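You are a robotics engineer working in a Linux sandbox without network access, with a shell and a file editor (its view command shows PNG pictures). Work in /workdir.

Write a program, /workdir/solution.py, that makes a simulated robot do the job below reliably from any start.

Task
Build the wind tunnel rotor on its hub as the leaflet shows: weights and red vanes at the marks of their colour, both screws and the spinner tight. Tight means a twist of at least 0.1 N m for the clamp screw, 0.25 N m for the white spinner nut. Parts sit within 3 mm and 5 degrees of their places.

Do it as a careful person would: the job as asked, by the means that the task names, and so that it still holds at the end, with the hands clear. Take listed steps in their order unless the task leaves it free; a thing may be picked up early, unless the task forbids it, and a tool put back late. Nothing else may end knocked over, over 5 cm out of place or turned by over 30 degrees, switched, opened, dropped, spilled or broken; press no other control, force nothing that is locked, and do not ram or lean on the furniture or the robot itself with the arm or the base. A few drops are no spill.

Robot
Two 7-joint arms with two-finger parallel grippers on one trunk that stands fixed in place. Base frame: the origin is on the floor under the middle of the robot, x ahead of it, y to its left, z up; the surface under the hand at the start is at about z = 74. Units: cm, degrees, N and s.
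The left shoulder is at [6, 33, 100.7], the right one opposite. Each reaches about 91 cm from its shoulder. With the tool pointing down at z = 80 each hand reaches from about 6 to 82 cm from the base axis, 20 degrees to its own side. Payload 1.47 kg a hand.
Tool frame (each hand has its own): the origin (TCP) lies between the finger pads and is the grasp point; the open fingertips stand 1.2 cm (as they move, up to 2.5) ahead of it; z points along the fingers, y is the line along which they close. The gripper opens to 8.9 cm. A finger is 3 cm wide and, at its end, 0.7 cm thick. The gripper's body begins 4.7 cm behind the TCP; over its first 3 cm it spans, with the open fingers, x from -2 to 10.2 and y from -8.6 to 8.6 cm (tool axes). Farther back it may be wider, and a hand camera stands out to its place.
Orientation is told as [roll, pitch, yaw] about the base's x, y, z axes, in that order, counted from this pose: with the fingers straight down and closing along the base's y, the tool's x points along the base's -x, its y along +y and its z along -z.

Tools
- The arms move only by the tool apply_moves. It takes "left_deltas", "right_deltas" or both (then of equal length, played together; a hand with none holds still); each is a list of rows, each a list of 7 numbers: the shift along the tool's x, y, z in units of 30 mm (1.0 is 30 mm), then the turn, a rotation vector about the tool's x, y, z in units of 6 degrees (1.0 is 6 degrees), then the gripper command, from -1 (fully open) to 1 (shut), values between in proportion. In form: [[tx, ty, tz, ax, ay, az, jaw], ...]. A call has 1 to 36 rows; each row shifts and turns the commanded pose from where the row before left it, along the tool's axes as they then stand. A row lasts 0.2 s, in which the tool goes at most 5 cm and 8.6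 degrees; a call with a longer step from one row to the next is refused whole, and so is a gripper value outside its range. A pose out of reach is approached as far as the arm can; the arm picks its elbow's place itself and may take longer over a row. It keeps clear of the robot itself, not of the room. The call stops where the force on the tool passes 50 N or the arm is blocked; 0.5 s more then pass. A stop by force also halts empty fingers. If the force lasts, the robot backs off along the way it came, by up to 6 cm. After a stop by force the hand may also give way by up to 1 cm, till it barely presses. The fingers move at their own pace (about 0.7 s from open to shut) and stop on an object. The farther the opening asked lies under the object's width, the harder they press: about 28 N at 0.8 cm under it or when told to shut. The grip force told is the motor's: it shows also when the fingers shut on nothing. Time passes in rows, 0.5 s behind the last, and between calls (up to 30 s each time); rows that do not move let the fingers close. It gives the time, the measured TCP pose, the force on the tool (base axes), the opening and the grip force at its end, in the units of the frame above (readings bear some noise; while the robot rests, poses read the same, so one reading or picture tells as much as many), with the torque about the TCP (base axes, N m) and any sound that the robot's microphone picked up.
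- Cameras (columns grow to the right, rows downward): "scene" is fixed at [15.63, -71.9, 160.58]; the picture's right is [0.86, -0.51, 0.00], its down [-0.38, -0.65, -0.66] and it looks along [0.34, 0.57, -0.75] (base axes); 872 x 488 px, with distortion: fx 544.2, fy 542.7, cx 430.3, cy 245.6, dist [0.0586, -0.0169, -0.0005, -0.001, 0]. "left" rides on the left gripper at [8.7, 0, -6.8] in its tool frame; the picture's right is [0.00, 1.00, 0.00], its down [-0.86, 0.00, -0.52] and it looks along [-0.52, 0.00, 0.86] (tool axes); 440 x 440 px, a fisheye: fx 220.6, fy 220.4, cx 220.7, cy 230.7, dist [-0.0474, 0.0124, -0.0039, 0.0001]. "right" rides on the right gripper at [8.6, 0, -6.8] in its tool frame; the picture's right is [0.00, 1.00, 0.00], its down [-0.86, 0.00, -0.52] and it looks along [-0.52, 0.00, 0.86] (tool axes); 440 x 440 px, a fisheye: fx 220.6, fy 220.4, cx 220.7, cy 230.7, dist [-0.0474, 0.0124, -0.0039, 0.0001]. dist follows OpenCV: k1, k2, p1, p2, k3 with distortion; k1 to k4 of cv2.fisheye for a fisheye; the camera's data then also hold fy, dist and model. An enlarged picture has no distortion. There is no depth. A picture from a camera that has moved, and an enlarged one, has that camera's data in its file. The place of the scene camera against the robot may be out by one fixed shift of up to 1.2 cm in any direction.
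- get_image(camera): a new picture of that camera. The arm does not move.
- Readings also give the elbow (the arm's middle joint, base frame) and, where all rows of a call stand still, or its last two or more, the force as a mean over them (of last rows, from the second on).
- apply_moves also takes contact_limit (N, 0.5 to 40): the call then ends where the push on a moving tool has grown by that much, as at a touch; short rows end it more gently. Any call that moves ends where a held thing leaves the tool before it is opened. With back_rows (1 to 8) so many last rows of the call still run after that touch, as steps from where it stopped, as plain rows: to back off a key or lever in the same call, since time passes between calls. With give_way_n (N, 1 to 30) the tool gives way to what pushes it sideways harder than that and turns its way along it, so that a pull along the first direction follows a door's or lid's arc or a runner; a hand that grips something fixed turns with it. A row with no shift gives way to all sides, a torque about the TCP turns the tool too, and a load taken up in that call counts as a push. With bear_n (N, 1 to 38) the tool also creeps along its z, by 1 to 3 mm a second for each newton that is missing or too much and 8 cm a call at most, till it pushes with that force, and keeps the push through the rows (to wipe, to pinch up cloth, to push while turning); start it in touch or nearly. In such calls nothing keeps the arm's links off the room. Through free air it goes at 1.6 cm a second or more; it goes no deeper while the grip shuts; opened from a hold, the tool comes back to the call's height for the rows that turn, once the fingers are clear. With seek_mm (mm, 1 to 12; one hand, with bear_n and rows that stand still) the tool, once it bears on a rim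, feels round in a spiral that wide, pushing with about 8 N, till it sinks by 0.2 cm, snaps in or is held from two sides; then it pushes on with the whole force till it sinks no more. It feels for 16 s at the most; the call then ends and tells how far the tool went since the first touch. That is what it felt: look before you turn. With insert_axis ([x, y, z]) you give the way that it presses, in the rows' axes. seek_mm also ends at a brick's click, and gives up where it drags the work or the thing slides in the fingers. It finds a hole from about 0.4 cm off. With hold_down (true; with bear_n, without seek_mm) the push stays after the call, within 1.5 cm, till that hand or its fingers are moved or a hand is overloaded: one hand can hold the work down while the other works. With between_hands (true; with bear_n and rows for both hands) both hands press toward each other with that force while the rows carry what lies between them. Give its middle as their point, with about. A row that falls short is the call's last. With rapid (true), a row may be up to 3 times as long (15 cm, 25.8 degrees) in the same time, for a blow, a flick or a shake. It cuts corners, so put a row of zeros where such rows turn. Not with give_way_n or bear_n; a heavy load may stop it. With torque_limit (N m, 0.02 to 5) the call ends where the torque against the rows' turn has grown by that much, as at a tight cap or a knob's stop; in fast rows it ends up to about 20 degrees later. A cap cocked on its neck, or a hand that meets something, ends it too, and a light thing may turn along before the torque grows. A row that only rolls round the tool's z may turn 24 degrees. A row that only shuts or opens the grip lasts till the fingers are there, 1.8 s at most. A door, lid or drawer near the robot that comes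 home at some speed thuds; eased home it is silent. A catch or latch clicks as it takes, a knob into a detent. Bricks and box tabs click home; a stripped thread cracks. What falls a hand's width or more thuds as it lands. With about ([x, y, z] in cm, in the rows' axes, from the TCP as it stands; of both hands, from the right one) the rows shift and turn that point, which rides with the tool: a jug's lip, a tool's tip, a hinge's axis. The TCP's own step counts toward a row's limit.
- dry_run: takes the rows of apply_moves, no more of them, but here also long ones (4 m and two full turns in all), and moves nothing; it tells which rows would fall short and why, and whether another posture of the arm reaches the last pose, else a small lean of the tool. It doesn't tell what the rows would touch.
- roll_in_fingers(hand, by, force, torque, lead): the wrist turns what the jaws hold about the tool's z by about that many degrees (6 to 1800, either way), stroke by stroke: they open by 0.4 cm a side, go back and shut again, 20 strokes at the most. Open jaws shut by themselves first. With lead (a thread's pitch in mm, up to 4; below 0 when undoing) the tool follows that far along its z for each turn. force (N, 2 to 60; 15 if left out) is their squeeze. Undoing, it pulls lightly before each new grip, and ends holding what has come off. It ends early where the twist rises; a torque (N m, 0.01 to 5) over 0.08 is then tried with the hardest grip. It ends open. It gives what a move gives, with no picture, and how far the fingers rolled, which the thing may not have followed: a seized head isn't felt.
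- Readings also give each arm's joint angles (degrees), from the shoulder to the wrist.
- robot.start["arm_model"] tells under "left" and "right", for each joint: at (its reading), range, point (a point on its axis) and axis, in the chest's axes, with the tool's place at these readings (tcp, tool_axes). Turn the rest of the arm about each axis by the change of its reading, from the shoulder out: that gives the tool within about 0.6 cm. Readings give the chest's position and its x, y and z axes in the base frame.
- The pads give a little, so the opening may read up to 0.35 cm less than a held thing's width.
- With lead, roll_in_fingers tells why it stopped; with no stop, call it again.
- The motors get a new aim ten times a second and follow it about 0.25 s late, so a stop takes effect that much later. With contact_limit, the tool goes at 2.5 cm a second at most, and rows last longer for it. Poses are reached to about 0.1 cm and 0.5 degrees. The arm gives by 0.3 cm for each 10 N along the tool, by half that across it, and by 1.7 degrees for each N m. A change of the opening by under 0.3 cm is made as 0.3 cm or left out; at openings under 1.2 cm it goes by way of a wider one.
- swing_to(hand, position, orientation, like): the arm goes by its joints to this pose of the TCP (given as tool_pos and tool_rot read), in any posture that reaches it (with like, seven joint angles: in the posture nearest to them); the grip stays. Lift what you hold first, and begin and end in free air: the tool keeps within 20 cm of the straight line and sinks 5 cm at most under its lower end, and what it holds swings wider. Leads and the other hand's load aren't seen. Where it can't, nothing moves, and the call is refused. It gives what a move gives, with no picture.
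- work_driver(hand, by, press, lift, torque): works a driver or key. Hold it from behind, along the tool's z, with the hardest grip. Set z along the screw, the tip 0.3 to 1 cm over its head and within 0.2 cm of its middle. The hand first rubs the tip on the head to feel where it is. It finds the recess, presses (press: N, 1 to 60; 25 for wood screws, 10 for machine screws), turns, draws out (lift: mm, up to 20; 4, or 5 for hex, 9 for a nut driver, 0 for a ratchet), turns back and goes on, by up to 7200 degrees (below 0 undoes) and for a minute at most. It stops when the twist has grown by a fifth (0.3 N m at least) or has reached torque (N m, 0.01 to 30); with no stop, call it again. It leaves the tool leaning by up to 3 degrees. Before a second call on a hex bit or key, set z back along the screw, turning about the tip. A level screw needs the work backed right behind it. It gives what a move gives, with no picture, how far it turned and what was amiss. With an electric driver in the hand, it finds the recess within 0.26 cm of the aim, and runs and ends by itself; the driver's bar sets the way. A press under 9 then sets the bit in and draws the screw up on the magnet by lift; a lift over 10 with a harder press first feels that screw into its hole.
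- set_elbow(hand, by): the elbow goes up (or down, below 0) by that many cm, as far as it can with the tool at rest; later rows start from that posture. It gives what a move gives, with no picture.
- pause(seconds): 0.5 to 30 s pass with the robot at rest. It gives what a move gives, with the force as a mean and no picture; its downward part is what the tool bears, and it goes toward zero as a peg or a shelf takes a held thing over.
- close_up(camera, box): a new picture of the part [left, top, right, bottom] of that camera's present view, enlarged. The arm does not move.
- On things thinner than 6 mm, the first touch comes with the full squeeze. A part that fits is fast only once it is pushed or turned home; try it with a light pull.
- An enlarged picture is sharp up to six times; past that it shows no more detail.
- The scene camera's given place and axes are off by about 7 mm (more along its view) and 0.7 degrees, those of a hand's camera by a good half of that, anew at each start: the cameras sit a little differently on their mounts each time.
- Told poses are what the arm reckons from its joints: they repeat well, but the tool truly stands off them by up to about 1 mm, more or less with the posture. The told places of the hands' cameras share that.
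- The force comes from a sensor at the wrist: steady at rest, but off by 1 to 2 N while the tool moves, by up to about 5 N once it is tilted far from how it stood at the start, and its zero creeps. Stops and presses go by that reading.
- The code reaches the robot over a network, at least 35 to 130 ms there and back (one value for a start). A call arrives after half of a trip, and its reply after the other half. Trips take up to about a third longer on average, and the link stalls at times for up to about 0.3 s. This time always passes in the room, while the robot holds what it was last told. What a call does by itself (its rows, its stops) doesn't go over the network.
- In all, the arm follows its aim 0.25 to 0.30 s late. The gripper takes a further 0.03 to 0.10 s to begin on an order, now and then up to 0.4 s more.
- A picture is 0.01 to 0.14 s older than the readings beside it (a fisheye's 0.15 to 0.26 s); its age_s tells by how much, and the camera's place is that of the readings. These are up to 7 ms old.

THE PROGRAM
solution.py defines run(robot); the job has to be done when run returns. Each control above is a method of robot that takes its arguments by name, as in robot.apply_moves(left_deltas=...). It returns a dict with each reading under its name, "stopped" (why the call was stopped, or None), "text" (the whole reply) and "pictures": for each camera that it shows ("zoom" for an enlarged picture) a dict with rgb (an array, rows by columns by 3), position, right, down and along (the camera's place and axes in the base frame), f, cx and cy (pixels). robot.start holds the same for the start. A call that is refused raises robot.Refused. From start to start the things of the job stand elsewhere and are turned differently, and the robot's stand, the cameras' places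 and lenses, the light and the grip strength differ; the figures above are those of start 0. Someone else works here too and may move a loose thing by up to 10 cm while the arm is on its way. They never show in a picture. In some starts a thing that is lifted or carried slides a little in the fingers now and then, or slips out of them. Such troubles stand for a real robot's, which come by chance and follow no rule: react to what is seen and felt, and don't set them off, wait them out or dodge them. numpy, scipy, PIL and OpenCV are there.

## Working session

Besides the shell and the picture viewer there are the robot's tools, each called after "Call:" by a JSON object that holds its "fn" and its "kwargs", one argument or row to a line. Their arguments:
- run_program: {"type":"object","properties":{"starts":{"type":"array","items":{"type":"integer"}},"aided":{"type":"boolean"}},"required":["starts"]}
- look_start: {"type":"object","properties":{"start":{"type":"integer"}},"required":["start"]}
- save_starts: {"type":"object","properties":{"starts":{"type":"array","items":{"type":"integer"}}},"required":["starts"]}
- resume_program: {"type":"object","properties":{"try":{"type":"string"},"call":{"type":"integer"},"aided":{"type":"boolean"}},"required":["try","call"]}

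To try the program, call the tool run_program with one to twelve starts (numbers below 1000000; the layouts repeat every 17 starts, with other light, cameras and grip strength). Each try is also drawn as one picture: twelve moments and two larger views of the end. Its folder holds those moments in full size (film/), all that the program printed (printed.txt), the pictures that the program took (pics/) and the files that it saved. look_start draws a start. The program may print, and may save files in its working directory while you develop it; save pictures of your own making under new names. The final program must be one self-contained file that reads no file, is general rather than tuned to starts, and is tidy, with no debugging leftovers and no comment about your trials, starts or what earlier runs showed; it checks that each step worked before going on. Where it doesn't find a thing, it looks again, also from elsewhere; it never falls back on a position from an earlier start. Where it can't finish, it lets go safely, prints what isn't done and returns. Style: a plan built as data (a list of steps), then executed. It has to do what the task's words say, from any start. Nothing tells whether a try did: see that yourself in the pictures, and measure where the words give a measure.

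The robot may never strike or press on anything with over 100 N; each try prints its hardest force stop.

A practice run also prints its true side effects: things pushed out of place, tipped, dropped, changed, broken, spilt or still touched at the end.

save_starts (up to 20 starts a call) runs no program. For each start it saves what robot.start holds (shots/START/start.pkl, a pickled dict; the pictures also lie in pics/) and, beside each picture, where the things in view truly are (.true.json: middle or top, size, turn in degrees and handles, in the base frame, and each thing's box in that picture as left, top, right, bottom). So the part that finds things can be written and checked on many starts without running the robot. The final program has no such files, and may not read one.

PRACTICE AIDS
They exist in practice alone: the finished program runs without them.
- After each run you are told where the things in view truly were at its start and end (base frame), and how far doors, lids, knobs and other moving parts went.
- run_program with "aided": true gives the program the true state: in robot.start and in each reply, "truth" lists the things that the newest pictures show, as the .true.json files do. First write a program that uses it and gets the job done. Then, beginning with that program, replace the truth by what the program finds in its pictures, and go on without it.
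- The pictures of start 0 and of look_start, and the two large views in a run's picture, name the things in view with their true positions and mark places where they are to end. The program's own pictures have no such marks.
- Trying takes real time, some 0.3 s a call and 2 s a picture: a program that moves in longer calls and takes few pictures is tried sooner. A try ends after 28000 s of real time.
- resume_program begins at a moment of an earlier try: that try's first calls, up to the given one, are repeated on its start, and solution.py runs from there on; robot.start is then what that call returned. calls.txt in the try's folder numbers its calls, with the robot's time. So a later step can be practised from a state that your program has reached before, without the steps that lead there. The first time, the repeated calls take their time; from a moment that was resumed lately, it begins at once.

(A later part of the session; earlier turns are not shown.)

```bash
cd /workdir && cat src/30_arm.py src/45_grips.py
```

```text
# ------------------------------------------------------------------ an arm

def line(start, goal, step=3.0):
    """The poses of a straight path, one for each row."""
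    far, angle = gap(start, goal)
    n = max(1, math.ceil(max(far / step, angle / min(8.0, 3 * step + 1))))
    return [between(start, goal, k / n) for k in range(1, n + 1)]


class Arm:
    """One arm with its gripper and camera."""

    def __init__(self, robot, name):
        start = robot.start
        self.robot, self.name, self.reading = robot, name, start
        self.side = 1.0 if name == "left" else -1.0
        chest = pose(start["chest position"], np.array(start["chest axes"], float).T)
        self.chain = Chain(start["arm_model"][name], chest)
        self.home = upright((33, 45 * self.side, 114), 180 + 20 * self.side)
        self.aim, self.opening = self.pose, FULL_OPENING
        self.lens = start["pictures"][name]
        self.mount, self.fix = inv(self.pose) @ View(self.lens).told, np.eye(4)
        self.balance = np.ones(3, np.float32)
        self.hub = None                     # the hub's pose as this arm reckons it
        self.load, self.grip = None, None   # what it holds, and how

    def read(self, what):
        return np.array(self.reading[f"{self.name}_{what}"], float)

    @property
    def pose(self):
        r = Rotation.from_euler("xyz", self.read("tool_rot"), degrees=True).as_matrix()
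        return pose(self.read("tool_pos"), r @ DOWN)

    @property
    def width(self):
        return float(self.read("gripper_width"))

    @property
    def camera(self):
        """The camera's pose in the tool's frame."""
        return self.mount @ self.fix

    @property
    def skin(self):
        """Points on the hand and on its load, in the tool's frame."""
        points = hand(round(max(self.width, self.opening), 1)).skin
        return np.vstack([points, carried(inv(self.grip.tool), self.load.kind.skin)]) if self.load else points

    @property
    def bulk(self):
        """The hand, its load and the forearm, as things that the other arm has to avoid."""
        elbow, wrist = self.chain.forward(self.read("joint angles"))[1][[3, 5]]
        return [Thing(hand(round(self.width, 1)), self.pose), Thing(FOREARM, pose(elbow, align(EZ, wrist - elbow))),
                *([self.load] if self.load else [])]

    def bearing(self, point):
        return heading(np.asarray(point) - self.chain.shoulder)

    def posture(self, goal):
        """Joint angles for this pose if it is within easy reach, else None."""
        q = self.chain.solve(goal)
        return q if q is not None and abs(q[6]) < 160 else None

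    def links(self, q):
        """Balls that cover the forearm and the wrist."""
        points = self.chain.forward(q)[1]
        return np.c_[np.linspace(points[3], points[5], 8), np.full(8, 6.0)]

    # Moving.

    def follow(self, path, **options):
        """Plays a list of poses. Returns why it was stopped, or None."""
        jaw = float(np.clip(1 - 2 * self.opening / FULL_OPENING, -1, 1))
        for i in range(0, len(path), 36):
            part = path[i:i + 36]
            steps = [inv(a) @ b for a, b in zip([self.aim] + part, part)]
            rows = [[*map(float, step[:3, 3] / 3), *map(float, rotv(step) / 6), jaw] for step in steps]
            self.reading = self.robot.apply_moves(**{self.name + "_deltas": rows}, **options)
            stopped = self.reading["stopped"]
            self.aim = self.pose if stopped else part[-1]
            self.keep_track()
            if stopped:
                return stopped
        return None

    def keep_track(self):
        """Notes where the load is now, or that it is gone."""
        if self.load:
            self.load.where = self.pose @ inv(self.grip.tool)
            if self.width < 0.4 * self.grip.width:
                thing, self.load = self.load, None
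                thing.where, thing.sure = thing.kind.settled(thing.where), False
                raise Trouble(f"the {thing.kind.name} slipped out of the {self.name} hand")

    def call(self, control, **arguments):
        """Runs one of the robot's own routines with this hand. Returns its report."""
        self.reading = getattr(self.robot, control)(hand=self.name, **arguments)
        self.aim = self.pose
        self.keep_track()
        return self.reading["text"]

    def go(self, path, within=0.3):
        """Moves through free air, and corrects the end till it is within so many cm."""
        goal, idle = path[-1], self.read("force")
        for _ in range(4):
            if self.follow(path + [goal]) or norm(self.read("force") - idle) > 10:
                self.relax()
                raise Trouble(f"the {self.name} arm met something on its way")
            far, angle = gap(self.pose, goal)
            self.aim = between(self.aim, self.pose, 1.0 if far > 0.2 or angle > 1 else 0.6)
            if far < within and angle < 0.4 + 4 * within:
                return
            path = line(self.aim, goal)
        if far > within + 0.3 or angle > 3:
            raise Trouble(f"the {self.name} arm fell {far:.1f} cm and {angle:.0f} degrees short")

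    def move(self, goal, step=3.0, within=0.3):
        self.go(line(self.aim, goal, step), within)

    def feel(self, goal, force=4.0, step=0.4, via=None):
        """Moves toward the goal till it touches something. Returns how far short it ended."""
        via = between(self.aim, goal, 0.1) if via is None else via
        way = unit(goal[:3, 3] - via[:3, 3])
        self.follow(line(self.aim, via, step) + line(via, goal, step) + [goal], contact_limit=force)
        return float((goal[:3, 3] - self.pose[:3, 3]) @ way)

    def sink(self, height):
        """Goes straight down till it touches something. Returns how far above this height that was."""
        self.feel(moved(self.aim, (height - 0.7 - self.aim[2, 3]) * EZ), step=0.3)
        return self.pose[2, 3] - height

    def relax(self):
        """Ends a push: a move that is stopped at once takes the arm's aim back to where it stands."""
        self.follow([moved(self.aim, 0.4 * unit(self.read("force")))], contact_limit=1)
        self.aim = self.pose

    def push(self, height, force):
        """Presses down till the tool is at this height or bears this force. Returns the height reached.

        The arm gives sideways under the load; that is made up for, so that the push stays straight.
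        """
        start, idle = self.pose, self.read("force")
        for _ in range(25):
            load = self.read("force") - idle
            if load[2] > force - 2 or self.pose[2, 3] < height:
                break
            step = (start - self.pose)[:3, 3] + 0.03 * load
            step[2] = -min(0.35, (force - load[2]) / 25)
            if self.follow(line(self.aim, moved(self.aim, step), 0.12)):
                break
        reached = self.pose[2, 3]
        self.follow(line(self.aim, between(self.aim, self.pose, 0.85), 0.5))
        self.relax()
        return reached

    def seek(self, radius):
        """Feels round for a hole under the load."""
        down = self.aim[:3, :3].T @ -EZ
        if not self.follow([self.aim] * 3, bear_n=8, seek_mm=10 * radius, insert_axis=down.tolist()):
            self.relax()

    def open(self, opening):
        self.opening = min(opening, FULL_OPENING)
        self.follow([self.aim] * 3)

    def glide(self, start, goal, step=3.0):
        """A straight path on which the wrist turns the way that its joints allow."""
        q0, q1 = self.read("joint angles"), self.chain.solve(goal, margin=0)
        if q1 is None:
            return line(start, goal, step)
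        e0, e1 = (rotv(inv(self.chain.forward(q)[0]) @ p) for q, p in ((q0, start), (q1, goal)))
        fine = [start]
        for s in np.linspace(0, 1, 13)[1:]:
            r = self.chain.forward(q0 + (q1 - q0) * s)[0][:3, :3] @ rotm(e0 + (e1 - e0) * s)
            fine += line(fine[-1], pose(start[:3, 3] * (1 - s) + goal[:3, 3] * s, r), 0.4)
        rows = [start]
        for here, after in zip(fine[1:], fine[2:]):
            far, angle = gap(rows[-1], after)
            if far > step or angle > 8.3:
                rows.append(here)
        return rows[1:] + [goal]

    def swing(self, goal):
        """Goes by the joints, into the posture that the plans count on."""
        q = self.posture(goal)
        if np.abs(q - self.read("joint angles")).max() > 15:
            angles = Rotation.from_matrix(goal[:3, :3] @ DOWN).as_euler("xyz", degrees=True)
            with contextlib.suppress(self.robot.Refused):
                self.call("swing_to", position=goal[:3, 3].tolist(), orientation=angles.tolist(), like=q.tolist())

    # Looking.

    def close_up(self, points, border=0.0):
        """An enlarged picture that holds these points and a border (cm) round them."""
        c = put(inv(self.pose @ self.camera), np.atleast_2d(points))
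        depth = np.maximum(c[:, 2:], 1.0)
        low, high = ((c[:, :2] - border) / depth).min(0), ((c[:, :2] + border) / depth).max(0)
        part = self.box_for(np.clip((low + high) / 2, -1.1, 1.1), np.clip((high - low).max() / 2, 0.165, 1.2))
        view = View(self.robot.close_up(camera=self.name, box=part)["pictures"]["zoom"], self.fix)
        view.balance, view.tool = self.balance, view.told @ inv(self.mount)
        view.fingers = placed(view.tool, finger_pieces(self.width) + [PALM])
        return view

    def box_for(self, middle, half):
        """The part of the fisheye picture whose enlargement is this square of the image plane."""
        lens, s, one = self.lens, np.linspace(-1, 1, 9), np.ones(9)

        def side(x, y):
            xy = middle + half * np.c_[x, y]
            r = np.maximum(np.linalg.norm(xy, axis=1, keepdims=True), 1e-9)
            bent = sum(k * np.arctan(r) ** (2 * i + 1) for i, k in enumerate([1, *lens["dist"]]))
            return xy * bent / r * (lens["f"], lens["fy"]) + (lens["cx"], lens["cy"])
        low = np.array([side(-one, s)[:, 0].max(), side(s, -one)[:, 1].max()])
        high = np.array([side(one, s)[:, 0].min(), side(s, one)[:, 1].min()])
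        centre, last = (low + high) / 2, np.array(lens["rgb"].shape[1::-1]) - 1
        corners = np.clip([np.minimum(low, centre - 12), np.maximum(high, centre + 12)], 0, last)
        return [int(round(v)) for v in corners.ravel()]

    def viewpoints(self, target, toward, distance):
        """Tool poses that put the camera at this distance from the target, the likeliest first.

        toward is the wanted direction from the target to the camera.
        """
        bearing, choices = self.bearing(target), []
        leans = [(0, 0), *itertools.product((15, 30, 45), range(0, 360, 45))]
        for (lean, aside), spin in itertools.product(leans, range(-135, 136, 15)):
            r = rotm(ray(bearing + aside - 90, lean)) @ rotm((0, 0, bearing + 180 + spin)) @ DOWN
            for sight in (12, 22, 32):
                look = rotm((0, -sight, 0)) @ EZ
                miss = math.degrees(math.acos(np.clip(-(r @ look) @ unit(toward), -1, 1)))
                cost = miss + 0.4 * lean - 4 * (r[:, 0] @ self.aim[:3, 0])
                choices.append((cost, pose(target - r @ (self.camera[:3, 3] + look * distance), r)))
        return [where for _, where in sorted(choices, key=lambda c: c[0])]


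# ------------------------------------------------------------------- grips

PAD = 1.55      # half a finger's width
SQUARE = (0, 90, 180, 270)


@dataclass(eq=False)
class Grip:
    tool: np.ndarray    # the tool's pose in the part's frame
    width: float        # what the fingers close on
    play: float         # how much wider they come down
    cost: float         # how much less this grip is liked than the best


def pinch(tips, along, closing, width, play=1.0, cost=0.0, pitches=(0,), senses=(1, -1)):
    """The grips, either way round, with the fingertips at this point.

    A pitched grip has the lower corner of each fingertip at the same depth.
    """
    grips = []
    for sense, pitch in itertools.product(senses, pitches):
        y, z = sense * unit(closing), unit(along)
        corner = PAD * np.sign(pitch)
        tool = (pose(tips, np.column_stack([np.cross(y, z), y, z])) @ shift(x=-corner * (1 - abs(pitch) / 45))
                @ turn(y=pitch) @ shift(corner, 0, -tip_of(width)))
        grips.append(Grip(tool, width, play, cost + abs(pitch) / 10))
    return grips


def from_above(height, width, play, spins=(0,), pitches=(0, -20, 20, -40, 40), aside=0.0):
    """Grips down to this height, with the part so far from the middle of the pads."""
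    return [grip for spin in spins for off in {aside, -aside}
            for grip in pinch(height * EZ + ray(spin + 90, off), -EZ, ray(spin), width, play, 0, pitches, (1,))]


def from_the_side(edge, beyond, width, roll=0):
    """Grips on a lying round part that leave it free above this edge."""
    side = shift(z=edge) @ turn(y=roll)
    return pinch(put(side, (beyond, 0, -PAD)), side[:3, 0], EY, width, 1.0)


def vane_side_grips():
    """Grips on a vane that lies on either side: by its tenon, across its root and by its blade."""
    grips = []
    for side in (1, -1):
        for edge, roll in ((0.4, 15), (0.4, 0), (0.7, -15), (1.0, -15), (0.95, -30), (1.4, -45)):
            corner = shift(0, 0.25 * side, -edge) @ turn(x=side * roll)
            grips += pinch(put(corner, (0, 0, -PAD)), side * corner[:3, 1], EX, 1.8, 1.0, edge ** 2)
        for roll in (0, -15):
            root = shift(-0.1, 0.15 * side, -0.2) @ turn(x=side * roll)
            grips += pinch(root[:3, 3], side * root[:3, 1], root[:3, 2], 3.2, 1.2, 0.8 - roll / 8, (0, -20, 20, -35, 35))
        for x in (5.5, 7.3, 9.0):
            cut = shift(x, 0, 0.7) @ turn(x=blade_twist(x))
            grips += pinch(cut[:3, 3], side * cut[:3, 1], cut[:3, 2], 0.5, 1.0, x / 5, (0, -25, 25))
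    return grips


def driver_side_grips():
    """Slanted grips on the top of the driver, and grips from the side that leave its top free."""
    low = [grip for a in SQUARE for grip in pinch(ray(a, 1.6) + 13.5 * EZ, ray(a), ray(a + 90), 4.2, 1.8, 1)]
    return low + from_above(17.6, 4.2, 1.8, SQUARE, (-20, 20, -35, 35, -50, 50))


# The grips by which a part is fitted, and others by which it can be lifted or handed over.
UPRIGHT, SLANTED = (0,), (-20, 20, -40, 40)
WEIGHT_GRIPS = (from_above(1.9, 1.4, 1.2, aside=0.4), from_the_side(1.3, 0.5, 1.4))
VANE_GRIPS = (pinch(0.3 * EZ, -EZ, EY, 1.8, 0.9, 0, (0, -20, 20), (-1,))
              + pinch(0.3 * EZ, -EZ, EY, 1.8, 0.9, 0.7, (0, -20, 20), (1,)), vane_side_grips())
GRIPS = {
    BLUE_WEIGHT: WEIGHT_GRIPS,
    BRASS_WEIGHT: WEIGHT_GRIPS,
    DOWEL: (from_above(3.15, 1.2, 1.2), from_the_side(2.5, 0.42, 1.2)),
    RED_VANE: VANE_GRIPS,
    BLACK_VANE: VANE_GRIPS,
    CLAMP: (from_above(0.65, 3.8, 1.2, range(0, 180, 30)), []),
    CLAMP_SCREW: (from_above(SHANK - 0.1, 1.08, 1.0, aside=0.35),
                  from_the_side(SHANK - 0.3, 0.42, 0.58, 15) + from_the_side(SHANK + 1.4, 0.65, 1.08, 15)),
    YELLOW: (from_above(0.35, 5.35, 1.4), []),
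    GREEN: (from_above(0.3, 5.35, 1.4), []),
    NUT: (from_above(0.3, 5.35, 1.4, pitches=UPRIGHT), from_above(0.3, 5.35, 1.4, pitches=SLANTED)),
    DRIVER: (from_above(16.4, 4.2, 1.8, SQUARE, UPRIGHT), driver_side_grips()),
}
```

```bash
cd /workdir && cat src/10_core.py src/27_world.py src/28_kinds.py
```

```text
import contextlib
import functools
import itertools
import math
from collections import Counter, namedtuple
from dataclasses import dataclass, replace

import cv2
import numpy as np
from scipy import ndimage
from scipy.optimize import least_squares
from scipy.spatial import ConvexHull
from scipy.spatial.transform import Rotation

# ---------------------------------------------------------------- geometry
# Lengths are in cm, angles in degrees. A pose is a 4 x 4 matrix.

DOWN = np.diag([-1.0, 1.0, -1.0])      # the tool's axes at orientation [0, 0, 0]
EX, EY, EZ = np.eye(3)


def unit(v):
    v = np.asarray(v, float)
    return v / max(np.linalg.norm(v), 1e-12)


def norm(v):
    return float(np.linalg.norm(v))


def wrap(angle, period=360.0):
    return (angle + period / 2) % period - period / 2


def heading(v):
    return math.degrees(math.atan2(v[1], v[0]))


def ray(angle, length=1.0):
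    a = math.radians(angle)
    return np.array([math.cos(a) * length, math.sin(a) * length, 0.0])


def rotm(rotvec):
    """The matrix of a rotation vector given in degrees."""
    return cv2.Rodrigues(np.radians(np.asarray(rotvec, float)))[0]


def rotv(matrix):
    return Rotation.from_matrix(matrix[:3, :3]).as_rotvec(degrees=True)


def pose(p=(0, 0, 0), r=None):
    m = np.eye(4)
    m[:3, 3] = p
    if r is not None:
        m[:3, :3] = r
    return m


def shift(x=0.0, y=0.0, z=0.0):
    return pose((x, y, z))


def turn(x=0.0, y=0.0, z=0.0):
    return pose(r=rotm((x, y, z)))


def inv(m):
    return pose(-m[:3, :3].T @ m[:3, 3], m[:3, :3].T)


def put(m, points):
    return np.asarray(points, float) @ m[:3, :3].T + m[:3, 3]


def moved(m, step):
    return pose(m[:3, 3] + step, m[:3, :3])


def upright(p, yaw):
    """The tool pointing straight down; its camera stands on the side yaw + 180."""
    return pose(p, rotm((0, 0, yaw)) @ DOWN)


def tilt_of(m, axis=EZ):
    return math.degrees(math.acos(np.clip(m[:3, 2] @ axis, -1, 1)))


def yaw_of(m):
    return heading(m[:3, 0])


def align(a, b):
    """The smallest rotation that takes direction a to direction b."""
    a, b = unit(a), unit(b)
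    axis = np.cross(a, b)
    return rotm(unit(axis) * math.degrees(math.atan2(norm(axis), a @ b)))


def gap(a, b):
    """Distance and angle between two poses."""
    return norm(a[:3, 3] - b[:3, 3]), norm(rotv(a[:3, :3].T @ b[:3, :3]))


def between(a, b, share):
    return pose(a[:3, 3] * (1 - share) + b[:3, 3] * share, a[:3, :3] @ rotm(rotv(inv(a) @ b) * share))


class Trouble(Exception):
    """A step did not work out."""


class Lost(Trouble):
    """A thing is not where it was taken to be."""


# -------------------------------------------------------------- kinematics

class Chain:
    """An arm's joints, for judging reach and for choosing which way to turn the wrist."""

    def __init__(self, model, chest):
        self.at = np.array(model["at"], float)
        self.limits = np.array(model["range"], float)
        self.points = put(chest, model["point"])
        self.axes = np.array([unit(chest[:3, :3] @ a) for a in model["axis"]])
        axes = Rotation.from_matrix(np.array(model["tool_axes"]).T).as_matrix()
        self.tool = chest @ pose(model["tcp"], axes)
        self.shoulder = self.points[0]
        self.sense = self.axes[0][2]

    def forward(self, q):
        """The tool's pose, and a point and the axis of each joint."""
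        r, t = np.eye(3), np.zeros(3)
        points, axes = np.empty((7, 3)), np.empty((7, 3))
        for i in range(7):
            points[i], axes[i] = r @ self.points[i] + t, r @ self.axes[i]
            r = rotm(axes[i] * (q[i] - self.at[i])) @ r
            t = points[i] - r @ self.points[i]
        return pose(t, r) @ self.tool, points, axes

    def may_reach(self, goal):
        return norm(put(goal, (0, 0, -20)) - self.shoulder) < 74

    def solve(self, goal, margin=6.0):
        """Joint angles for this pose with the elbow up, or None if it is out of easy reach."""
        if not self.may_reach(goal):
            return None
        to = put(goal, (0, 0, -20)) - self.shoulder
        q = np.array([self.sense * heading(to), 10, 0, 95, 0, 70, 0], float)
        rest = np.array([0, 0, 1.0, 0, 0.15, 0, 0])
        for step in range(40):
            now, points, axes = self.forward(q)
            if step == 0:
                x = now[:3, :3].T @ align(goal[:3, 2], now[:3, 2]) @ goal[:3, 0]
                q[6] += heading(x) * np.sign(axes[6] @ now[:3, 2])
                continue
            error = np.r_[(goal[:3, 3] - now[:3, 3]) / 30,
                          np.radians(rotv(goal[:3, :3] @ now[:3, :3].T))]
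            jac = np.vstack([np.cross(axes, now[:3, 3] - points).T / 30, axes.T])
            back = jac.T @ np.linalg.inv(jac @ jac.T + 2e-4 * np.eye(6))
            pull = (np.eye(7) - back @ jac) @ (-rest * q) * (0.5 if step < 12 else 0)
            change = np.degrees(back @ error) + pull
            q += change * min(1.0, 25 / max(np.abs(change).max(), 1e-9))
            q[3] = min(q[3], 172.0)
            if step > 12 and norm(error) < 1e-3:
                q[6] = wrap(q[6])
                inside = (q[:6] > self.limits[:6, 0] + margin) & (q[:6] < self.limits[:6, 1] - margin)
                return q if inside.all() and q[3] < 168 else None
        return None


# ----------------------------------------------------------------- cameras

class View:
    """An enlarged picture with the place and the lens of its camera."""

    def __init__(self, picture, fix=None):
        self.rgb = picture["rgb"]
        axes = np.column_stack([picture["right"], picture["down"], picture["along"]])
        self.told = pose(picture["position"], Rotation.from_matrix(axes).as_matrix())
        self.f = np.array([picture["f"], picture.get("fy", picture["f"])], float)
        self.centre = np.array([picture["cx"], picture["cy"]], float)
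        self.size = np.array(self.rgb.shape[1::-1])
        self.balance = np.ones(3, np.float32)
        self.fingers = []
        self.correct(np.eye(4) if fix is None else fix)

    def correct(self, fix):
        self.pose = self.told @ fix
        self.eye = self.pose[:3, 3]

    def project(self, points, camera=None):
        camera = self.pose if camera is None else camera
        c = (np.asarray(points, float) - camera[:3, 3]) @ camera[:3, :3]
        return c[..., :2] / np.maximum(c[..., 2:], 0.3) * self.f + self.centre

    def rays(self, pixels):
        xy = (np.asarray(pixels, float) - self.centre) / self.f
        c = np.concatenate([xy, np.ones_like(xy[..., :1])], -1) @ self.pose[:3, :3].T
        return c / np.linalg.norm(c, axis=-1, keepdims=True)

    def at_height(self, pixels, z):
        d = self.rays(pixels)
        return self.eye + d * (z - self.eye[2]) / np.minimum(d[..., 2:], -1e-3)

    def scale(self, point):
        """Pixels per cm at a point."""
        return self.f[0] / max((point - self.eye) @ self.pose[:3, 2], 2.0)

    def shows(self, pixels, border=0):
        return ((pixels >= border) & (pixels <= self.size - 1 - border)).all(-1)


# ------------------------------------------------------- things, clearance

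def planes_of(piece):
    return np.unique(np.round(ConvexHull(piece).equations, 3), axis=0)


def middle_of(pieces):
    corners = np.vstack(pieces)
    return (corners.min(0) + corners.max(0)) / 2


def skin(pieces, spacing, extra=0.0):
    """Points all over these pieces; the fourth column is the extra room that each asks for."""
    points = []
    for piece in pieces:
        for a, b, c in piece[ConvexHull(piece).simplices]:
            n = math.ceil(max(norm(b - a), norm(c - a), norm(c - b)) / spacing)
            u, v = np.array([(i, j) for i in range(n + 1) for j in range(n + 1 - i)]).T / n
            points.append(a + np.outer(u, b - a) + np.outer(v, c - a))
    points = np.vstack([*pieces, *points])
    points = points[np.unique(np.round(points / (0.7 * spacing)), axis=0, return_index=True)[1]]
    return np.c_[points, np.full(len(points), extra)]


def carried(where, points):
    return np.c_[put(where, points[:, :3]), points[:, 3]]


class Kind:
    """A sort of thing.

    colour: what it is spotted by. features: the (shape, colour) pairs that its pose is fitted
    by. rests: the (roll, pitch) angles at which it can lie. mark: the part of it that shows
    its colour as it stands, if not the whole. alike: the turns that leave it looking the same.
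    """

    def __init__(self, name, shape, colour=None, features=None, rests=((0, 0),), mark=None, alike=None):
        self.name, self.shape, self.colour = name, shape, colour
        self.features = features or [(shape, colour)]
        self.mark = mark or shape
        self.alike = alike or [np.eye(4)]
        self.round = len(self.alike) > 2
        self.corners = np.vstack(shape)
        self.middle = middle_of(shape)
        self.radius = float(np.linalg.norm(self.corners - self.middle, axis=1).max())
        self.solids = [(planes_of(p), p.min(0), p.max(0)) for p in shape]
        self.rests = [self.settled(turn(y=pitch) @ turn(x=roll)) for roll, pitch in rests]

    def settled(self, where, floor=BENCH):
        """This pose, raised or lowered till the thing stands on the floor given."""
        return moved(where, (floor - put(where, self.corners)[:, 2].min()) * EZ)

    def marked(self, where):
        return placed(where, self.mark if tilt_of(where) < 10 else self.shape)

    def skin(self):
        return skin(self.shape, 0.4 + self.radius / 20)


class Thing:
    """A thing at its place. It is sure once its pose is known well enough to plan a grip by."""

    def __init__(self, kind, where, quality=1.0, sure=False):
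        self.kind, self.where, self.quality, self.sure = kind, where, quality, sure
        self.fitted = self.tight = False

    @property
    def middle(self):
        return put(self.where, self.kind.middle)

    @property
    def corners(self):
        return put(self.where, self.kind.corners)

    @property
    def pieces(self):
        return placed(self.where, self.kind.shape)

    def distance(self, points, most):
        """The least distance from these points to the thing, told up to most."""
        span = most + points[:, 3].max()
        near = points[np.linalg.norm(points[:, :3] - self.middle, axis=1) < self.kind.radius + span]
        local = put(inv(self.where), near[:, :3])
        for planes, low, high in self.kind.solids if len(near) else ():
            k = ((local > low - span) & (local < high + span)).all(1)
            if k.any():
                most = min(most, ((local[k] @ planes[:, :3].T + planes[:, 3]).max(1) - near[k, 3]).min())
        return float(most)

    def hides(self, points, eye):
        """Which of these points lie in the thing, or behind it as seen from the eye."""
        hidden = np.zeros(len(points), bool)
        sight = points - eye
        aside = np.linalg.norm(np.cross(sight, self.middle - eye), axis=1) / np.linalg.norm(sight, axis=1)
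        if aside.min() < self.kind.radius:
            local = put(inv(self.where), np.vstack([eye, points]))
            for planes, _, _ in self.kind.solids:
                out = local @ planes[:, :3].T + planes[:, 3] + 0.04
                crossing = out[1:] / np.where(np.abs(out[1:] - out[0]) < 1e-9, 1e-9, out[1:] - out[0])
                enter = np.where(out[1:] > 0, np.where(out[0] > 0, 2, crossing), 0).max(1)
                leave = np.where((out[0] > 0) & (out[1:] <= 0), crossing, 1).min(1)
                hidden |= (enter < leave) & (out[0] > 0).any()
        return hidden


def clearance(things, points, poses, most=1.0, enough=-9.0, floor=BENCH):
    """The least distance from the things and the floor to points carried through the poses.

    The search ends as soon as it falls under enough.
    """
    middles = [thing.middle for thing in things]
    for where in poses:
        world = carried(where, points)
        low, high = (world[:, :3] - world[:, 3:]).min(0), (world[:, :3] + world[:, 3:]).max(0)
        most = min(most, low[2] - floor)
        for thing, middle in zip(things, middles):
            if most >= enough and norm(middle - np.clip(middle, low, high)) < thing.kind.radius + most:
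                most = thing.distance(world, most)
        if most < enough:
            break
    return most


@functools.lru_cache(maxsize=None)
def hand(opening):
    """The gripper at this opening."""
    p = finger_pieces(opening)
    kind = Kind("hand", p + HAND_BODY)
    kind.skin = np.vstack([skin(p[0:2] + p[3:5], 0.45), skin([p[2], p[5]], 0.9, 0.25), skin(HAND_BODY, 1.3, 0.45)])
    return kind


# ------------------------------------------------------ the sorts of things

BOTH_WAYS = [np.eye(4), turn(z=180)]
ROUND = [turn(z=angle) for angle in range(0, 360, 15)]
STANDING_OR_LYING = ((0, 0), (0, 90))
VANE_RESTS = ((-75.5, -3.1), (-12, 14), (120, 0), (165, 5))


def reversible(length):
    return ROUND + [shift(z=length) @ turn(x=180) @ spin for spin in ROUND]


def circle(radius, x=0.0, y=0.0, z=0.0):
    return lathe((radius, z)) + (x, y, 0)


FOREARM = Kind("forearm", [lathe((6, -5), (6, 37), sides=8)])
HUB = Kind("hub", [HUB_BODY, put(turn(z=-22.5), box(-7.5, 7.5, -7.5, 7.5, -HUB_HEIGHT, -5.0)),
                   lathe((5.5, -5.4), (5.5, -2.4), sides=12), *SHAFT,
                   *(POST + ray(a, BOLT_CIRCLE) for a in (67.5, 247.5))], "steel", HUB_MARKS)
SHEET = np.vstack([box(0, 0, -21.1, 21.1, 0, 0), box(14.3, 14.3, -21.1, 21.1, 26.3, 26.3)])
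LEAFLET = Kind("leaflet", [np.vstack([SHEET, box(-0.3, 18.7, -21.3, 21.3, 0, 0)])], "print",
               [([SHEET], "print"), ([SHEET], "any")], mark=[box(0, 6, -21, 21, 0, 0)])
TRAY_HOLES = {"weight": [(x, -2.1, 0.8) for x in (-6.3, -2.1, 2.1, 6.3)],
              "pin": [(x, 2.1, 0.7) for x in (-6.3, -2.1)], "screw": [(x, 2.1, 0.38) for x in (2.1, 6.3)]}
TRAY_KIND = Kind("tray", TRAY, "wood", [(TRAY, "wood"), (
    [circle(r, x, y, TRAY_HEIGHT) for holes in TRAY_HOLES.values() for x, y, r in holes], "any")])
RACK_KIND = Kind("rack", RACK, "not bench", [(RACK, "wood"), ([box(-1.7, 1.7, -16.8, 16.8, 2.6, 2.6)], "any")])
STAND_KIND = Kind("stand", STAND, "wood", [(STAND, "wood"), (placed(IN_STAND, [DRIVER_BODY]), "orange")])
DRIVER = Kind("driver", DRIVER_SHAPE, "orange", [([DRIVER_BODY], "orange"), ([BIT_TIP], "any")],
              rests=((90, 0),), mark=[box(-2.1, 2.1, -2.1, 2.1, 22.1, 22.1)])
BLUE_WEIGHT = Kind("blue weight", WEIGHT, "blue", rests=STANDING_OR_LYING, alike=reversible(2.8))
BRASS_WEIGHT = Kind("brass weight", WEIGHT, "yellow", rests=STANDING_OR_LYING, alike=reversible(2.8))
DOWEL = Kind("dowel pin", PIN, "metal", [(PIN, "any")], STANDING_OR_LYING, [circle(0.55, z=4.4)], reversible(4.4))
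RED_VANE = Kind("red vane", VANE, "red", rests=VANE_RESTS)
BLACK_VANE = Kind("black vane", VANE, "black", rests=VANE_RESTS)
DISC_HOLES = [circle(r, s * x, s * y, 0.2) for s in (1, -1) for r, x, y in ((0.38, 3.6, 0), (0.7, 0, 3.6))]
CLAMP = Kind("clamp disc", DISC, "white", [(DISC, "steel"), (DISC_HOLES, "any")], alike=BOTH_WAYS)
CLAMP_SCREW = Kind("screw", SCREW, "metal", [(SCREW, "any")], rests=((0, 75),), alike=ROUND)
YELLOW = Kind("yellow ring", YELLOW_RING, "yellow", alike=ROUND)
GREEN = Kind("green ring", GREEN_RING, "green", alike=ROUND)
NUT = Kind("spinner", SPINNER, "white", [(SPINNER, "any")], alike=ROUND)

# The places in the tray and the rack where each sort of part is kept.
SLOTS = {kind: (TRAY_KIND, [shift(x, y, z) for x, y, _ in TRAY_HOLES[holes]])
         for kind, holes, z in ((BLUE_WEIGHT, "weight", 0.6), (BRASS_WEIGHT, "weight", 0.6), (DOWEL, "pin", 0.6),
                                (CLAMP_SCREW, "screw", 1.12))}
SLOTS[RED_VANE] = SLOTS[BLACK_VANE] = (RACK_KIND, RACK_SLOTS)
SLOTS[DRIVER] = (STAND_KIND, [IN_STAND])
# The turns that a thing's colour alone, seen from above, does not tell apart.
SPINS = {LEAFLET: (0, 180), TRAY_KIND: (0, 180), RACK_KIND: (0, 180), CLAMP_SCREW: range(0, 360, 60),
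         CLAMP: range(0, 180, 12)}
STOCK = ((LEAFLET, 1), (CLAMP, 1), (RACK_KIND, 1), (TRAY_KIND, 1), (YELLOW, 1), (GREEN, 1), (RED_VANE, 2),
         (BLACK_VANE, 6), (NUT, 1), (BLUE_WEIGHT, 2), (BRASS_WEIGHT, 2), (DOWEL, 2), (CLAMP_SCREW, 2))
```

```bash
cd /workdir && cat src/40_find.py exp/common.py exp/full.py an.py mk.sh build.sh dev.py
```

```text
# ---------------------------------------------------------- finding things

class Survey:
    """Views of one area, laid over each other as seen from above."""

    CELL = 0.25

    def __init__(self, views, low, high, known=()):
        self.views, self.low = views, np.array(low, float)
        self.size = tuple(int(n) for n in (np.array(high) - low) / self.CELL)
        self.weights = []
        for view in views:
            pixels = np.stack(np.meshgrid(*(np.arange(n) for n in view.size)), -1)
            steep = np.maximum(-view.rays(pixels)[..., 2], 0) ** 8
            self.weights.append(steep.astype(np.float32))
        self.cover([piece for thing in known for piece in thing.pieces])
        self.bare = self.bench = np.ones(self.size[::-1], np.uint8)

    def find_bench(self):
        """Marks where the bench is, and where it is bare."""
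        other, seen = self.plan("not bench", BENCH)
        bare = cv2.morphologyEx(np.uint8((other < 0.3) * seen), cv2.MORPH_OPEN, np.ones((5, 5)))
        count, labels, stats, _ = cv2.connectedComponentsWithStats(bare)
        if count < 2:
            raise Lost("the bench is not to be seen")
        self.bare = np.uint8(labels == 1 + np.argmax(stats[1:, cv2.CC_STAT_AREA]))
        top = cv2.fillConvexPoly(0 * bare, cv2.convexHull(cv2.findNonZero(self.bare)), 1)
        self.bench = cv2.erode(top, np.ones((7, 7)))
        return self

    def rule_out(self, place, radius):
        """Notes that the bench is not free round this place."""
        column, row = (place[:2] - self.low) / self.CELL
        cv2.circle(self.bench, (int(column), int(row)), int(radius / self.CELL), 0, -1)

    def cover(self, pieces):
        """Leaves out what these pieces and the fingers hide."""
        for view, weight in zip(self.views, self.weights):
            weight[cv2.dilate(silhouette(view, pieces + view.fingers), np.ones((5, 5), np.uint8)) > 0] = 0

    def plan(self, colour, z):
        """How much each cell at this height has the colour, and whether it was seen."""
        total, weights = 0.0, 1e-9
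        cells = np.array([[self.CELL, 0, self.low[0]], [0, self.CELL, self.low[1]], [0, 0, z], [0, 0, 1]])
        for view, weight in zip(self.views, self.weights):
            lens = np.array([[view.f[0], 0, view.centre[0]], [0, view.f[1], view.centre[1]], [0, 0, 1]])
            both = cv2.warpPerspective(cv2.merge([channel(view, colour) * weight, weight]),
                                       lens @ inv(view.pose)[:3] @ cells, self.size,
                                       flags=cv2.INTER_LINEAR | cv2.WARP_INVERSE_MAP)
            total, weights = total + both[..., 0], weights + both[..., 1]
        return total / weights, (weights > 1e-3).astype(np.float32)

    def point(self, column, row, z=BENCH):
        return np.array([*(self.low + self.CELL * np.array([column, row])), z])

    def peak(self, plan, z):
        """The highest value of a plan, and its place."""
        row, column = np.unravel_index(plan.argmax(), plan.shape)
        return float(plan[row, column]), self.point(column, row, z)

    def stencil(self, pieces, radius):
        n = int(radius / self.CELL)
        mask = np.zeros((2 * n + 1, 2 * n + 1), np.uint8)
        for piece in pieces:
            corners = piece[:, :2] / self.CELL + n
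            cv2.fillConvexPoly(mask, np.round(corners[hull_of(corners)] * 16).astype(np.int32), 1, shift=4)
        return mask

    def matches(self, kind, rest, most, least=0.2):
        """The places where a thing that lies this way may be: (score, pose), the best first."""
        mark = kind.marked(rest)
        middle = middle_of(mark)
        reach = np.linalg.norm((np.vstack(mark) - middle)[:, :2], axis=1).max()
        colour, seen = self.plan(kind.colour, middle[2])
        around = colour = colour + 0.3 * (1 - seen)
        if kind.colour == "metal":      # shadows look like metal too, but have no bare bench round them
            around = np.maximum(colour, 1.5 * self.plan("not bench", middle[2])[0] + 1 - seen)
        rim = cv2.getStructuringElement(cv2.MORPH_ELLIPSE, (2 * int(2.5 + reach / 4) + 1,) * 2)
        circular = kind is CLAMP or kind.round and tilt_of(rest) < 1
        yaws = np.arange(0, 360, 360 if circular else min(30, round(45 / reach)))
        best, best_yaw = np.zeros_like(colour), np.zeros_like(colour)
        for yaw in yaws:
            inside = self.stencil(placed(turn(z=yaw) @ pose(-middle), mark), reach + 2.5)
            band = cv2.dilate(inside, rim) - inside
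            score = cv2.filter2D(colour, -1, inside / inside.sum()) - cv2.filter2D(around, -1, band / band.sum())
            best_yaw[score > best] = yaw
            best = np.maximum(best, score)
        found, best = [], best * self.bench
        while len(found) < most and best.max() > least:
            row, column = np.unravel_index(best.argmax(), best.shape)
            at = pose(self.point(column, row, middle[2]))
            found.append((float(best[row, column]), at @ turn(z=best_yaw[row, column]) @ pose(-middle) @ rest))
            cv2.circle(best, (int(column), int(row)), int((1.2 + 0.3 * reach) / self.CELL), 0, -1)
        return found


def spot_hub(survey):
    """The best match for the hub's coloured marks: (score up to 1, pose)."""
    top = BENCH + HUB_HEIGHT
    red, vivid, white = (survey.plan(colour, top)[0] for colour in ("red", "vivid", "white"))
    face = survey.stencil([HUB_BODY], 9).astype(np.float32)
    best = (0.0, None)
    for yaw in range(-90, 90, 5):
        score = cv2.filter2D(white, -1, face / face.sum())
        for plan, (shape, _) in zip((vivid, red), HUB_MARKS):
            marks = survey.stencil(placed(turn(z=yaw), shape), 9)
            score *= np.maximum(cv2.filter2D(plan, -1, (1.2 * marks - 0.2 * face) / marks.sum()), 0)
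        score, place = survey.peak(score, top)
        if score > best[0]:
            best = (score, pose(place) @ turn(z=yaw))
    return best


def best_views(views, point, most=3):
    """The views that show this point best."""
    def merit(view):
        off = np.abs(view.project(point) / view.size - 0.5).max()
        return unit(view.eye - point)[2] - 2 * max(off - 0.3, 0)
    return sorted((v for v in views if v.shows(v.project(point), 5)), key=merit, reverse=True)[:most]


def presence(views, colour, pieces):
    """How much of this colour the views show where these pieces are."""
    shares = [cv2.mean(channel(view, colour), silhouette(view, pieces))[0]
              for view in best_views(views, middle_of(pieces))]
    return float(np.mean(shares)) if shares else 0.0


def weigh(views, kind, guess, freedom, search, known):
    """The thing that fits these views best near the guess, with a quality from 0 to 1."""
    views = best_views(views, middle_of(kind.marked(guess)))
    where, share = fit(views, kind.features, guess, freedom, 0.35, search, known)
    return Thing(kind, where, share * min(1.0, 2 * presence(views, kind.colour, kind.marked(where))))


def is_new(thing, known):
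    return all(norm(thing.middle - other.middle) > 0.5 + 0.5 * min(thing.kind.radius, other.kind.radius)
               for other in known if other.kind.radius < 2 * thing.kind.radius)


def in_holders(survey, kind, known):
    """What may be parts of this kind at their places in the tray or the rack."""
    holder, slots = SLOTS.get(kind, (None, []))
    places = [thing.where @ slot for thing in known if thing.kind is holder for slot in slots]
    return [weigh(survey.views, kind, where, (0.1, 0.1, 0, 0, 0, 0 if kind.round else 2), 0, known)
            for where in places
            if is_new(Thing(kind, where), known) and presence(survey.views, kind.colour, kind.marked(where)) > 0.2]


def on_the_bench(survey, kind, known, propped=False):
    """What may be things of this kind lying on the bench or, if propped, on something low."""
    matches = [match for rest in kind.rests for match in survey.matches(kind, rest, 3)]
    freedom, search = ((1, 1, 2, 15, 15, 15), 2.0) if propped else ((1, 1, 0, 0, 0, 10), 2.5 if kind is LEAFLET else 0.6)
    things = []
    for (score, where), spin in itertools.product(matches, SPINS.get(kind, (0,))):
        centre = pose(middle_of(kind.marked(where)))
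        where = centre @ turn(z=spin) @ inv(centre) @ where
        faces_away = kind is LEAFLET and where[:2, 0] @ unit(where[:2, 3]) < 0.4
        if score > 0.55 * max(s for s, _ in matches) and not faces_away and is_new(Thing(kind, where), known):
            things.append(weigh(survey.views, kind, where, freedom, search, known))
            things[-1].quality *= min(1.0, 0.3 + 1.3 * score)
    return things


def spot(survey, kind, count, known):
    """Up to count things of this kind that are not among the known ones."""
    found, maybe = [], in_holders(survey, kind, known)

    def accept(least):
        before = len(found)
        for thing in sorted(maybe, key=lambda t: -t.quality):
            if len(found) < count and thing.quality > least and is_new(thing, known + found):
                thing.sure = thing.quality > 0.45 and tilt_of(thing.where) < 1 and kind is not CLAMP
                found.append(thing)
                if kind not in (TRAY_KIND, RACK_KIND):
                    survey.cover(thing.pieces)
        return len(found) > before

    accept(0.5)
    while len(found) < count:
        maybe += on_the_bench(survey, kind, known + found)
        if not accept(0.25):
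            break
    return found


# ==== development harness ====
import pickle, time, copyreg, os, sys, traceback
np.set_printoptions(precision=2,suppress=True,linewidth=170)
SHOTS=[]; LOG=[]; T0=time.time(); RB=[None]
KINDS={k.name:k for k in list(globals().values()) if isinstance(k,Kind)}
class Rec:
    def __init__(s,r): s.r=r; s.n=0; s.start=r.start; s.Refused=r.Refused; s.t=0; RB[0]=s; s.last=r.start
    def __getattr__(s,name):
        def f(**k):
            try: out=getattr(s.r,name)(**k)
            except s.Refused as e:
                LOG.append(f'   refused {name} {e}'); raise
            s.n+=1; s.t=out.get('time_s',s.t); s.last=out
            o={a:b for a,b in k.items() if 'deltas' not in a}
            if name!='close_up':
                h=k.get('hand') or ('left' if 'left_deltas' in k else 'right')
                LOG.append(f"   #{s.n} {name[:5]} {h[0]} {len(k.get(h+'_deltas',[]))} {o if name!='swing_to' else ''} p{out[h+'_tool_pos']} r{out[h+'_tool_rot']} F{out[h+'_force']} T{out[h+'_wrist_torque']} w{out[h+'_gripper_width']} g{out[h+'_gripper_force']} q{np.round(out[h+'_joint angles']).astype(int).tolist()} {out['stopped'] or ''} "+' | '.join(l for l in out['text'].split('\n') if not l.startswith(('left_','right_','time_s','chest'))))
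            return out
        return f
W=[]
def trace(*a):
    if a[0]=='STEP':
        checkpoint(W[0]); dump()
        if a[1]==globals().get('STOP'): raise KeyError('stop')
    if a[0]=='TROUBLE' and sum('TROUBLE' in l for l in LOG)>=globals().get('MAXT',99): LOG.append('[ '+str(a)); raise KeyError('stop')
    LOG.append(f'[{RB[0].n} {RB[0].t:.0f}s r{time.time()-T0:.0f} p{len(SHOTS)}] '+' '.join(('%.2f'%x if isinstance(x,float) else str(x)) for x in a))
_close_up=Arm.close_up
def _cu(arm,points,border=0.0):
    v=_close_up(arm,points,border)
    tag='/'.join(f.name for f in traceback.extract_stack()[-4:-1])
    SHOTS.append(dict(tag=tag,png=cv2.imencode('.jpg',v.rgb,[cv2.IMWRITE_JPEG_QUALITY,97,cv2.IMWRITE_JPEG_SAMPLING_FACTOR,cv2.IMWRITE_JPEG_SAMPLING_FACTOR_444])[1],told=v.told,f=v.f,centre=v.centre,model=None,dist=None,tool=arm.pose,hand=arm.name,mount=arm.mount,width=arm.width,q=arm.read('joint angles'),fix=arm.fix,balance=arm.balance,call=RB[0].n,truth=RB[0].last.get('truth'),fits=[]))
    v.shot=SHOTS[-1]
    return v
Arm.close_up=_cu
def note(views,kind,where):
    for v in views: v.shot['fits'].append((kind.name,where))
def state(w):
    return dict(things=[(t.kind.name,t.where,t.fitted,t.quality,t.sure,t.tight) for t in w.things],arms=[dict(aim=a.aim,opening=a.opening,mount=a.mount,fix=a.fix,balance=a.balance,hub=a.hub,grip=a.grip and (a.grip.tool,a.grip.width,a.grip.play,a.grip.cost),load=w.things.index(a.load) if a.load else None) for a in w.arms],
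        rounds=w.rounds,hub=w.hub,blue=getattr(w,'blue_holes',None),survey=w.survey and (w.survey.low,cv2.imencode('.png',w.survey.bare)[1],cv2.imencode('.png',w.survey.bench)[1]))
def restore(w,s):
    w.things=[]
    for k,p,f,q,u,t in s['things']: w.things.append(Thing(KINDS[k],p,q,u)); w.things[-1].fitted=f; w.things[-1].tight=t
    for a,d in zip(w.arms,s['arms']):
        a.__dict__.update(d); a.grip=a.grip and Grip(*a.grip); a.load=None if d['load'] is None else w.things[d['load']]
    w.rounds=s['rounds']; w.hub=s['hub']; w.blue_holes=s['blue']
    if s['survey']:
        w.survey=Survey.__new__(Survey); w.survey.low=s['survey'][0]; w.survey.bare,w.survey.bench=(cv2.imdecode(x,0) for x in s['survey'][1:])
STATES={}
def checkpoint(w):
    STATES[RB[0].n]=dict(pickle.loads(pickle.dumps(state(w))),t=RB[0].t)
def dump():
    pickle.dump(dict(STATES,start=RB[0].start),open('states.pkl','wb')); open('log.txt','w').write('\n'.join(LOG)+'\n')
def begin(robot,cls,resume=None):
    """a fresh workplace, or the one of a checkpoint if this is a resumed try"""
    r=Rec(robot)
    if robot.start.get('time_s',0)==0: return cls(r)
    S=pickle.load(open(f'/workdir/runs/{resume}/states.pkl','rb')); now=robot.start; r.start=S.pop('start')
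    n=min(S,key=lambda k:abs(S[k]['t']-now['time_s'])); w=cls(r); restore(w,S[n]); r.n=n
    for a in w.arms: a.reading=now
    return w
RESUME=None; STOP=None; MAXT=6
def run(robot):
    w=begin(robot,Job,RESUME); W.append(w)
    try:
        if w.hub is None: w.unfold(); w.take_stock()
        plan=make_plan(w.hub,w.blue_holes); execute(robot,w,plan)
        for arm in w.arms: w.park(arm)
        print('left',[s.name for s in plan if not s.check(w,s.kind,s.seat)][:2])
    except Exception as e:
        print('stop' if isinstance(e,KeyError) and e.args==('stop',) else traceback.format_exc()[-900:])
    finally:
        dump(); pickle.dump(SHOTS,open('shots.pkl','wb')); print('real',int(time.time()-T0),'cpu',int(time.process_time()))
# anomalies of runs
import sys,re,glob
exec(open('/workdir/dev.py').read())
for d in sorted(glob.glob(f'/workdir/runs/{sys.argv[1]}*'),key=lambda d:int(d.split('start')[1])):
    if not __import__("os").path.exists(d+"/log.txt"): continue
    run=d.split('/')[-1]; out=[]; step=''; ins=0; seeks=0; lows=[]
    try: S=states(run); w=workplace(run,min(k for k in S if k!='start'))
    except Exception as e: w=None
    worst=(99,); low=(999,)
    for l in open(d+'/log.txt'):
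        m=re.match(r'\[(\d+) \d+s r\d+ (p\d+)\] (.*)',l)
        if m:
            n,p,s=m.groups(); s=re.sub(' +',' ',s.replace('np.float64','')); a=s.split(); tag=f'{n}/{p} '
            if a[0]=='STEP': step=s[5:]; ins=0
            if a[0]=='insert': ins+=1; seeks+=ins==2
            if a[0] in('TROUBLE','load2','no') or a[0]=='insert' and ins>2 or a[0] in('sight','handover','aim','examined','calibrated') and re.match(r'0\.[0-4]',a[-1]) or a[0] in('pressed','driven') and abs(float(a[-1])+.07)>.12 or a[0]=='height' and 'pin' not in s and abs(float(a[-1])+.07)>.12 or a[0]=='examined' and s.count('[')<2: out.append(tag+s[:130])
        m=re.match(r'   #(\d+) \w+ (\w) .* q\[(.*?)\] (.*)',l)
        if m:
            r=m.group(4)
            if re.search('passed its limit|blocked|fell short|out of reach|heard: (?!click)',r): out.append('#'+m.group(1)+' '+('seek ' if 'seek_mm' in l else '')+(re.search(r'heard[^|]*',r).group(0) if 'heard' in r else r[:110]))
            if w:
                arm=w.arms[m.group(2)=='r']; q=np.array(eval(m.group(3)),float); P=arm.chain.forward(q)[1]
                L=np.vstack([arm.links(q),np.c_[np.linspace(P[1],P[3],5),np.full(5,6.)]])
                worst=min(worst,min([(round(t.distance(L,30),1),t.kind.name,m.group(1)) for t in w.things if t.kind in(DRIVER,LEAFLET)],default=(99,))); low=min(low,(round(P[3][2]),m.group(1)))
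        if 'refused' in l: out.append(l.strip()[:150])
    print('==',run,'last:',step,'| seeks',seeks,'links',worst,'elbow',low); print('\n'.join('  '+o for o in out)) if out else None
#!/bin/bash
# mk.sh [RESUME] [STOP] [MAXT] [exp]
cd /workdir; e=${4:-full}
r=None; s=None; [ -n "$1" ] && r="'$1'"; [ -n "$2" ] && s="'$2'"
sed -i "1s/.*/RESUME=$r; STOP=$s; MAXT=${3:-6}/" exp/$e.py; ./build.sh $e
#!/bin/bash
# build.sh [experiment]  -> solution.py
cd /workdir
if [ -n "$1" ]; then cat src/*.py exp/common.py exp/$1.py > solution.py; else cat src/*.py > solution.py; fi
python3 -m py_compile solution.py && echo built $(wc -l < solution.py)
import glob,pickle,sys
for _f in sorted(glob.glob('/workdir/src/*.py')): exec(compile(open(_f).read(),_f,'exec'))
np.set_printoptions(precision=3,suppress=True,linewidth=150)
def load(path):
    out=[]
    for s in pickle.load(open(path,'rb')):
        t=s['told']
        v=View(dict(rgb=cv2.imdecode(s['png'],1),right=t[:3,0],down=t[:3,1],along=t[:3,2],position=t[:3,3],f=s['f'][0],fy=s['f'][1],cx=s['centre'][0],cy=s['centre'][1],model=s['model'],dist=s['dist']))
        v.tag=s['tag']; v.tool=s['tool']; v.hand=s['hand']; v.mount=s['mount']; v.width=s['width']; v.q=s['q']; v.extra=s
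        if s.get('fix') is not None: v.correct(s['fix'])
        if 'balance' in s: v.balance=s['balance']; v.fingers=placed(v.tool,finger_pieces(v.width)+[PALM])
        out.append(v)
    return out
def sheet(ims,nc,out,sc=1,labels=None):
    ims=[cv2.resize(np.ascontiguousarray(i),None,fx=sc,fy=sc,interpolation=cv2.INTER_AREA if sc<1 else cv2.INTER_CUBIC) for i in ims]
    ims=[cv2.cvtColor(i,cv2.COLOR_GRAY2RGB) if i.ndim==2 else i for i in ims]
    for k,i in enumerate(ims): cv2.putText(i,str(k if labels is None else labels[k]),(3,13),0,0.45,(255,0,255),1)
    H=max(i.shape[0] for i in ims); W=max(i.shape[1] for i in ims)
    ims=[cv2.copyMakeBorder(i,0,H-i.shape[0],0,W-i.shape[1],0) for i in ims]
    while len(ims)%nc: ims.append(np.zeros_like(ims[0]))
    cv2.imwrite(out,np.vstack([np.hstack(ims[i:i+nc]) for i in range(0,len(ims),nc)])[:,:,::-1])
class Fake:
    def __init__(s,n): s.start=pickle.load(open(f'/workdir/shots/{n}/start.pkl','rb'))
def survey_of(n,tag='survey'):
    al=load(f'/workdir/data/s{n}.pkl')
    for h in ('left','right'):
        b=white_balance([v for v in al if v.hand==h and v.tag.startswith('survey')])
        for v in al:
            if v.hand==h: v.balance=b; v.fingers=placed(v.tool,finger_pieces(v.width)+[PALM])
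    return [v for v in al if v.tag.startswith(tag)]
import json,time
def truth_of(n):
    T={}
    for f in glob.glob(f'/workdir/shots/{n%17}/pics/*.true.json'):
        for t in json.load(open(f))['things']: T[tuple(t['centre'])]=t
    return list(T.values())
KINDS={k.name:k for k in globals().values() if isinstance(k,Kind)}
def draw(v,things,sc=2,col=(0,255,0),feat=True):
    im=cv2.resize(v.rgb,None,fx=sc,fy=sc,interpolation=cv2.INTER_CUBIC)
    for k,w in things:
        for shape,_ in (k.features if feat else [(k.shape,0)]):
            p,_=outline(v,shape,w,3.0)
            for q in v.project(put(w,p)):
                if v.shows(q): cv2.circle(im,tuple(np.int32(((q+.5)*sc-.5)*4)),2,col,-1,cv2.LINE_AA,2)
    return im
def world_of(n): return [Thing(KINDS[a],b) for a,b in pickle.load(open(f'/workdir/data/w{n}.pkl','rb'))]

def trace(*a): print(*a)
def note(*a): pass
def states(run): return pickle.load(open(f'/workdir/runs/{run}/states.pkl','rb'))
def workplace(run,n=None,cls=None):
    S=states(run); r=Fake(0); r.start=S.pop('start'); s=S[n or max(S)]; w=(cls or globals().get('Job',Workplace))(r)
    src=open('/workdir/exp/common.py').read(); exec(src[src.index('def restore'):src.index('STATES={}')],globals()); restore(w,s); return w
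def show(run,idx,nc=4,out='v/a.png',sc=1):
    vs=load(f'/workdir/runs/{run}/shots.pkl'); idx=[i for i in idx if i<len(vs)]
    sheet([draw(vs[i],[(KINDS[k],p) for k,p in vs[i].extra['fits']],1) for i in idx],nc,out,sc,['%d %s'%(i,vs[i].tag[-30:]) for i in idx])
```

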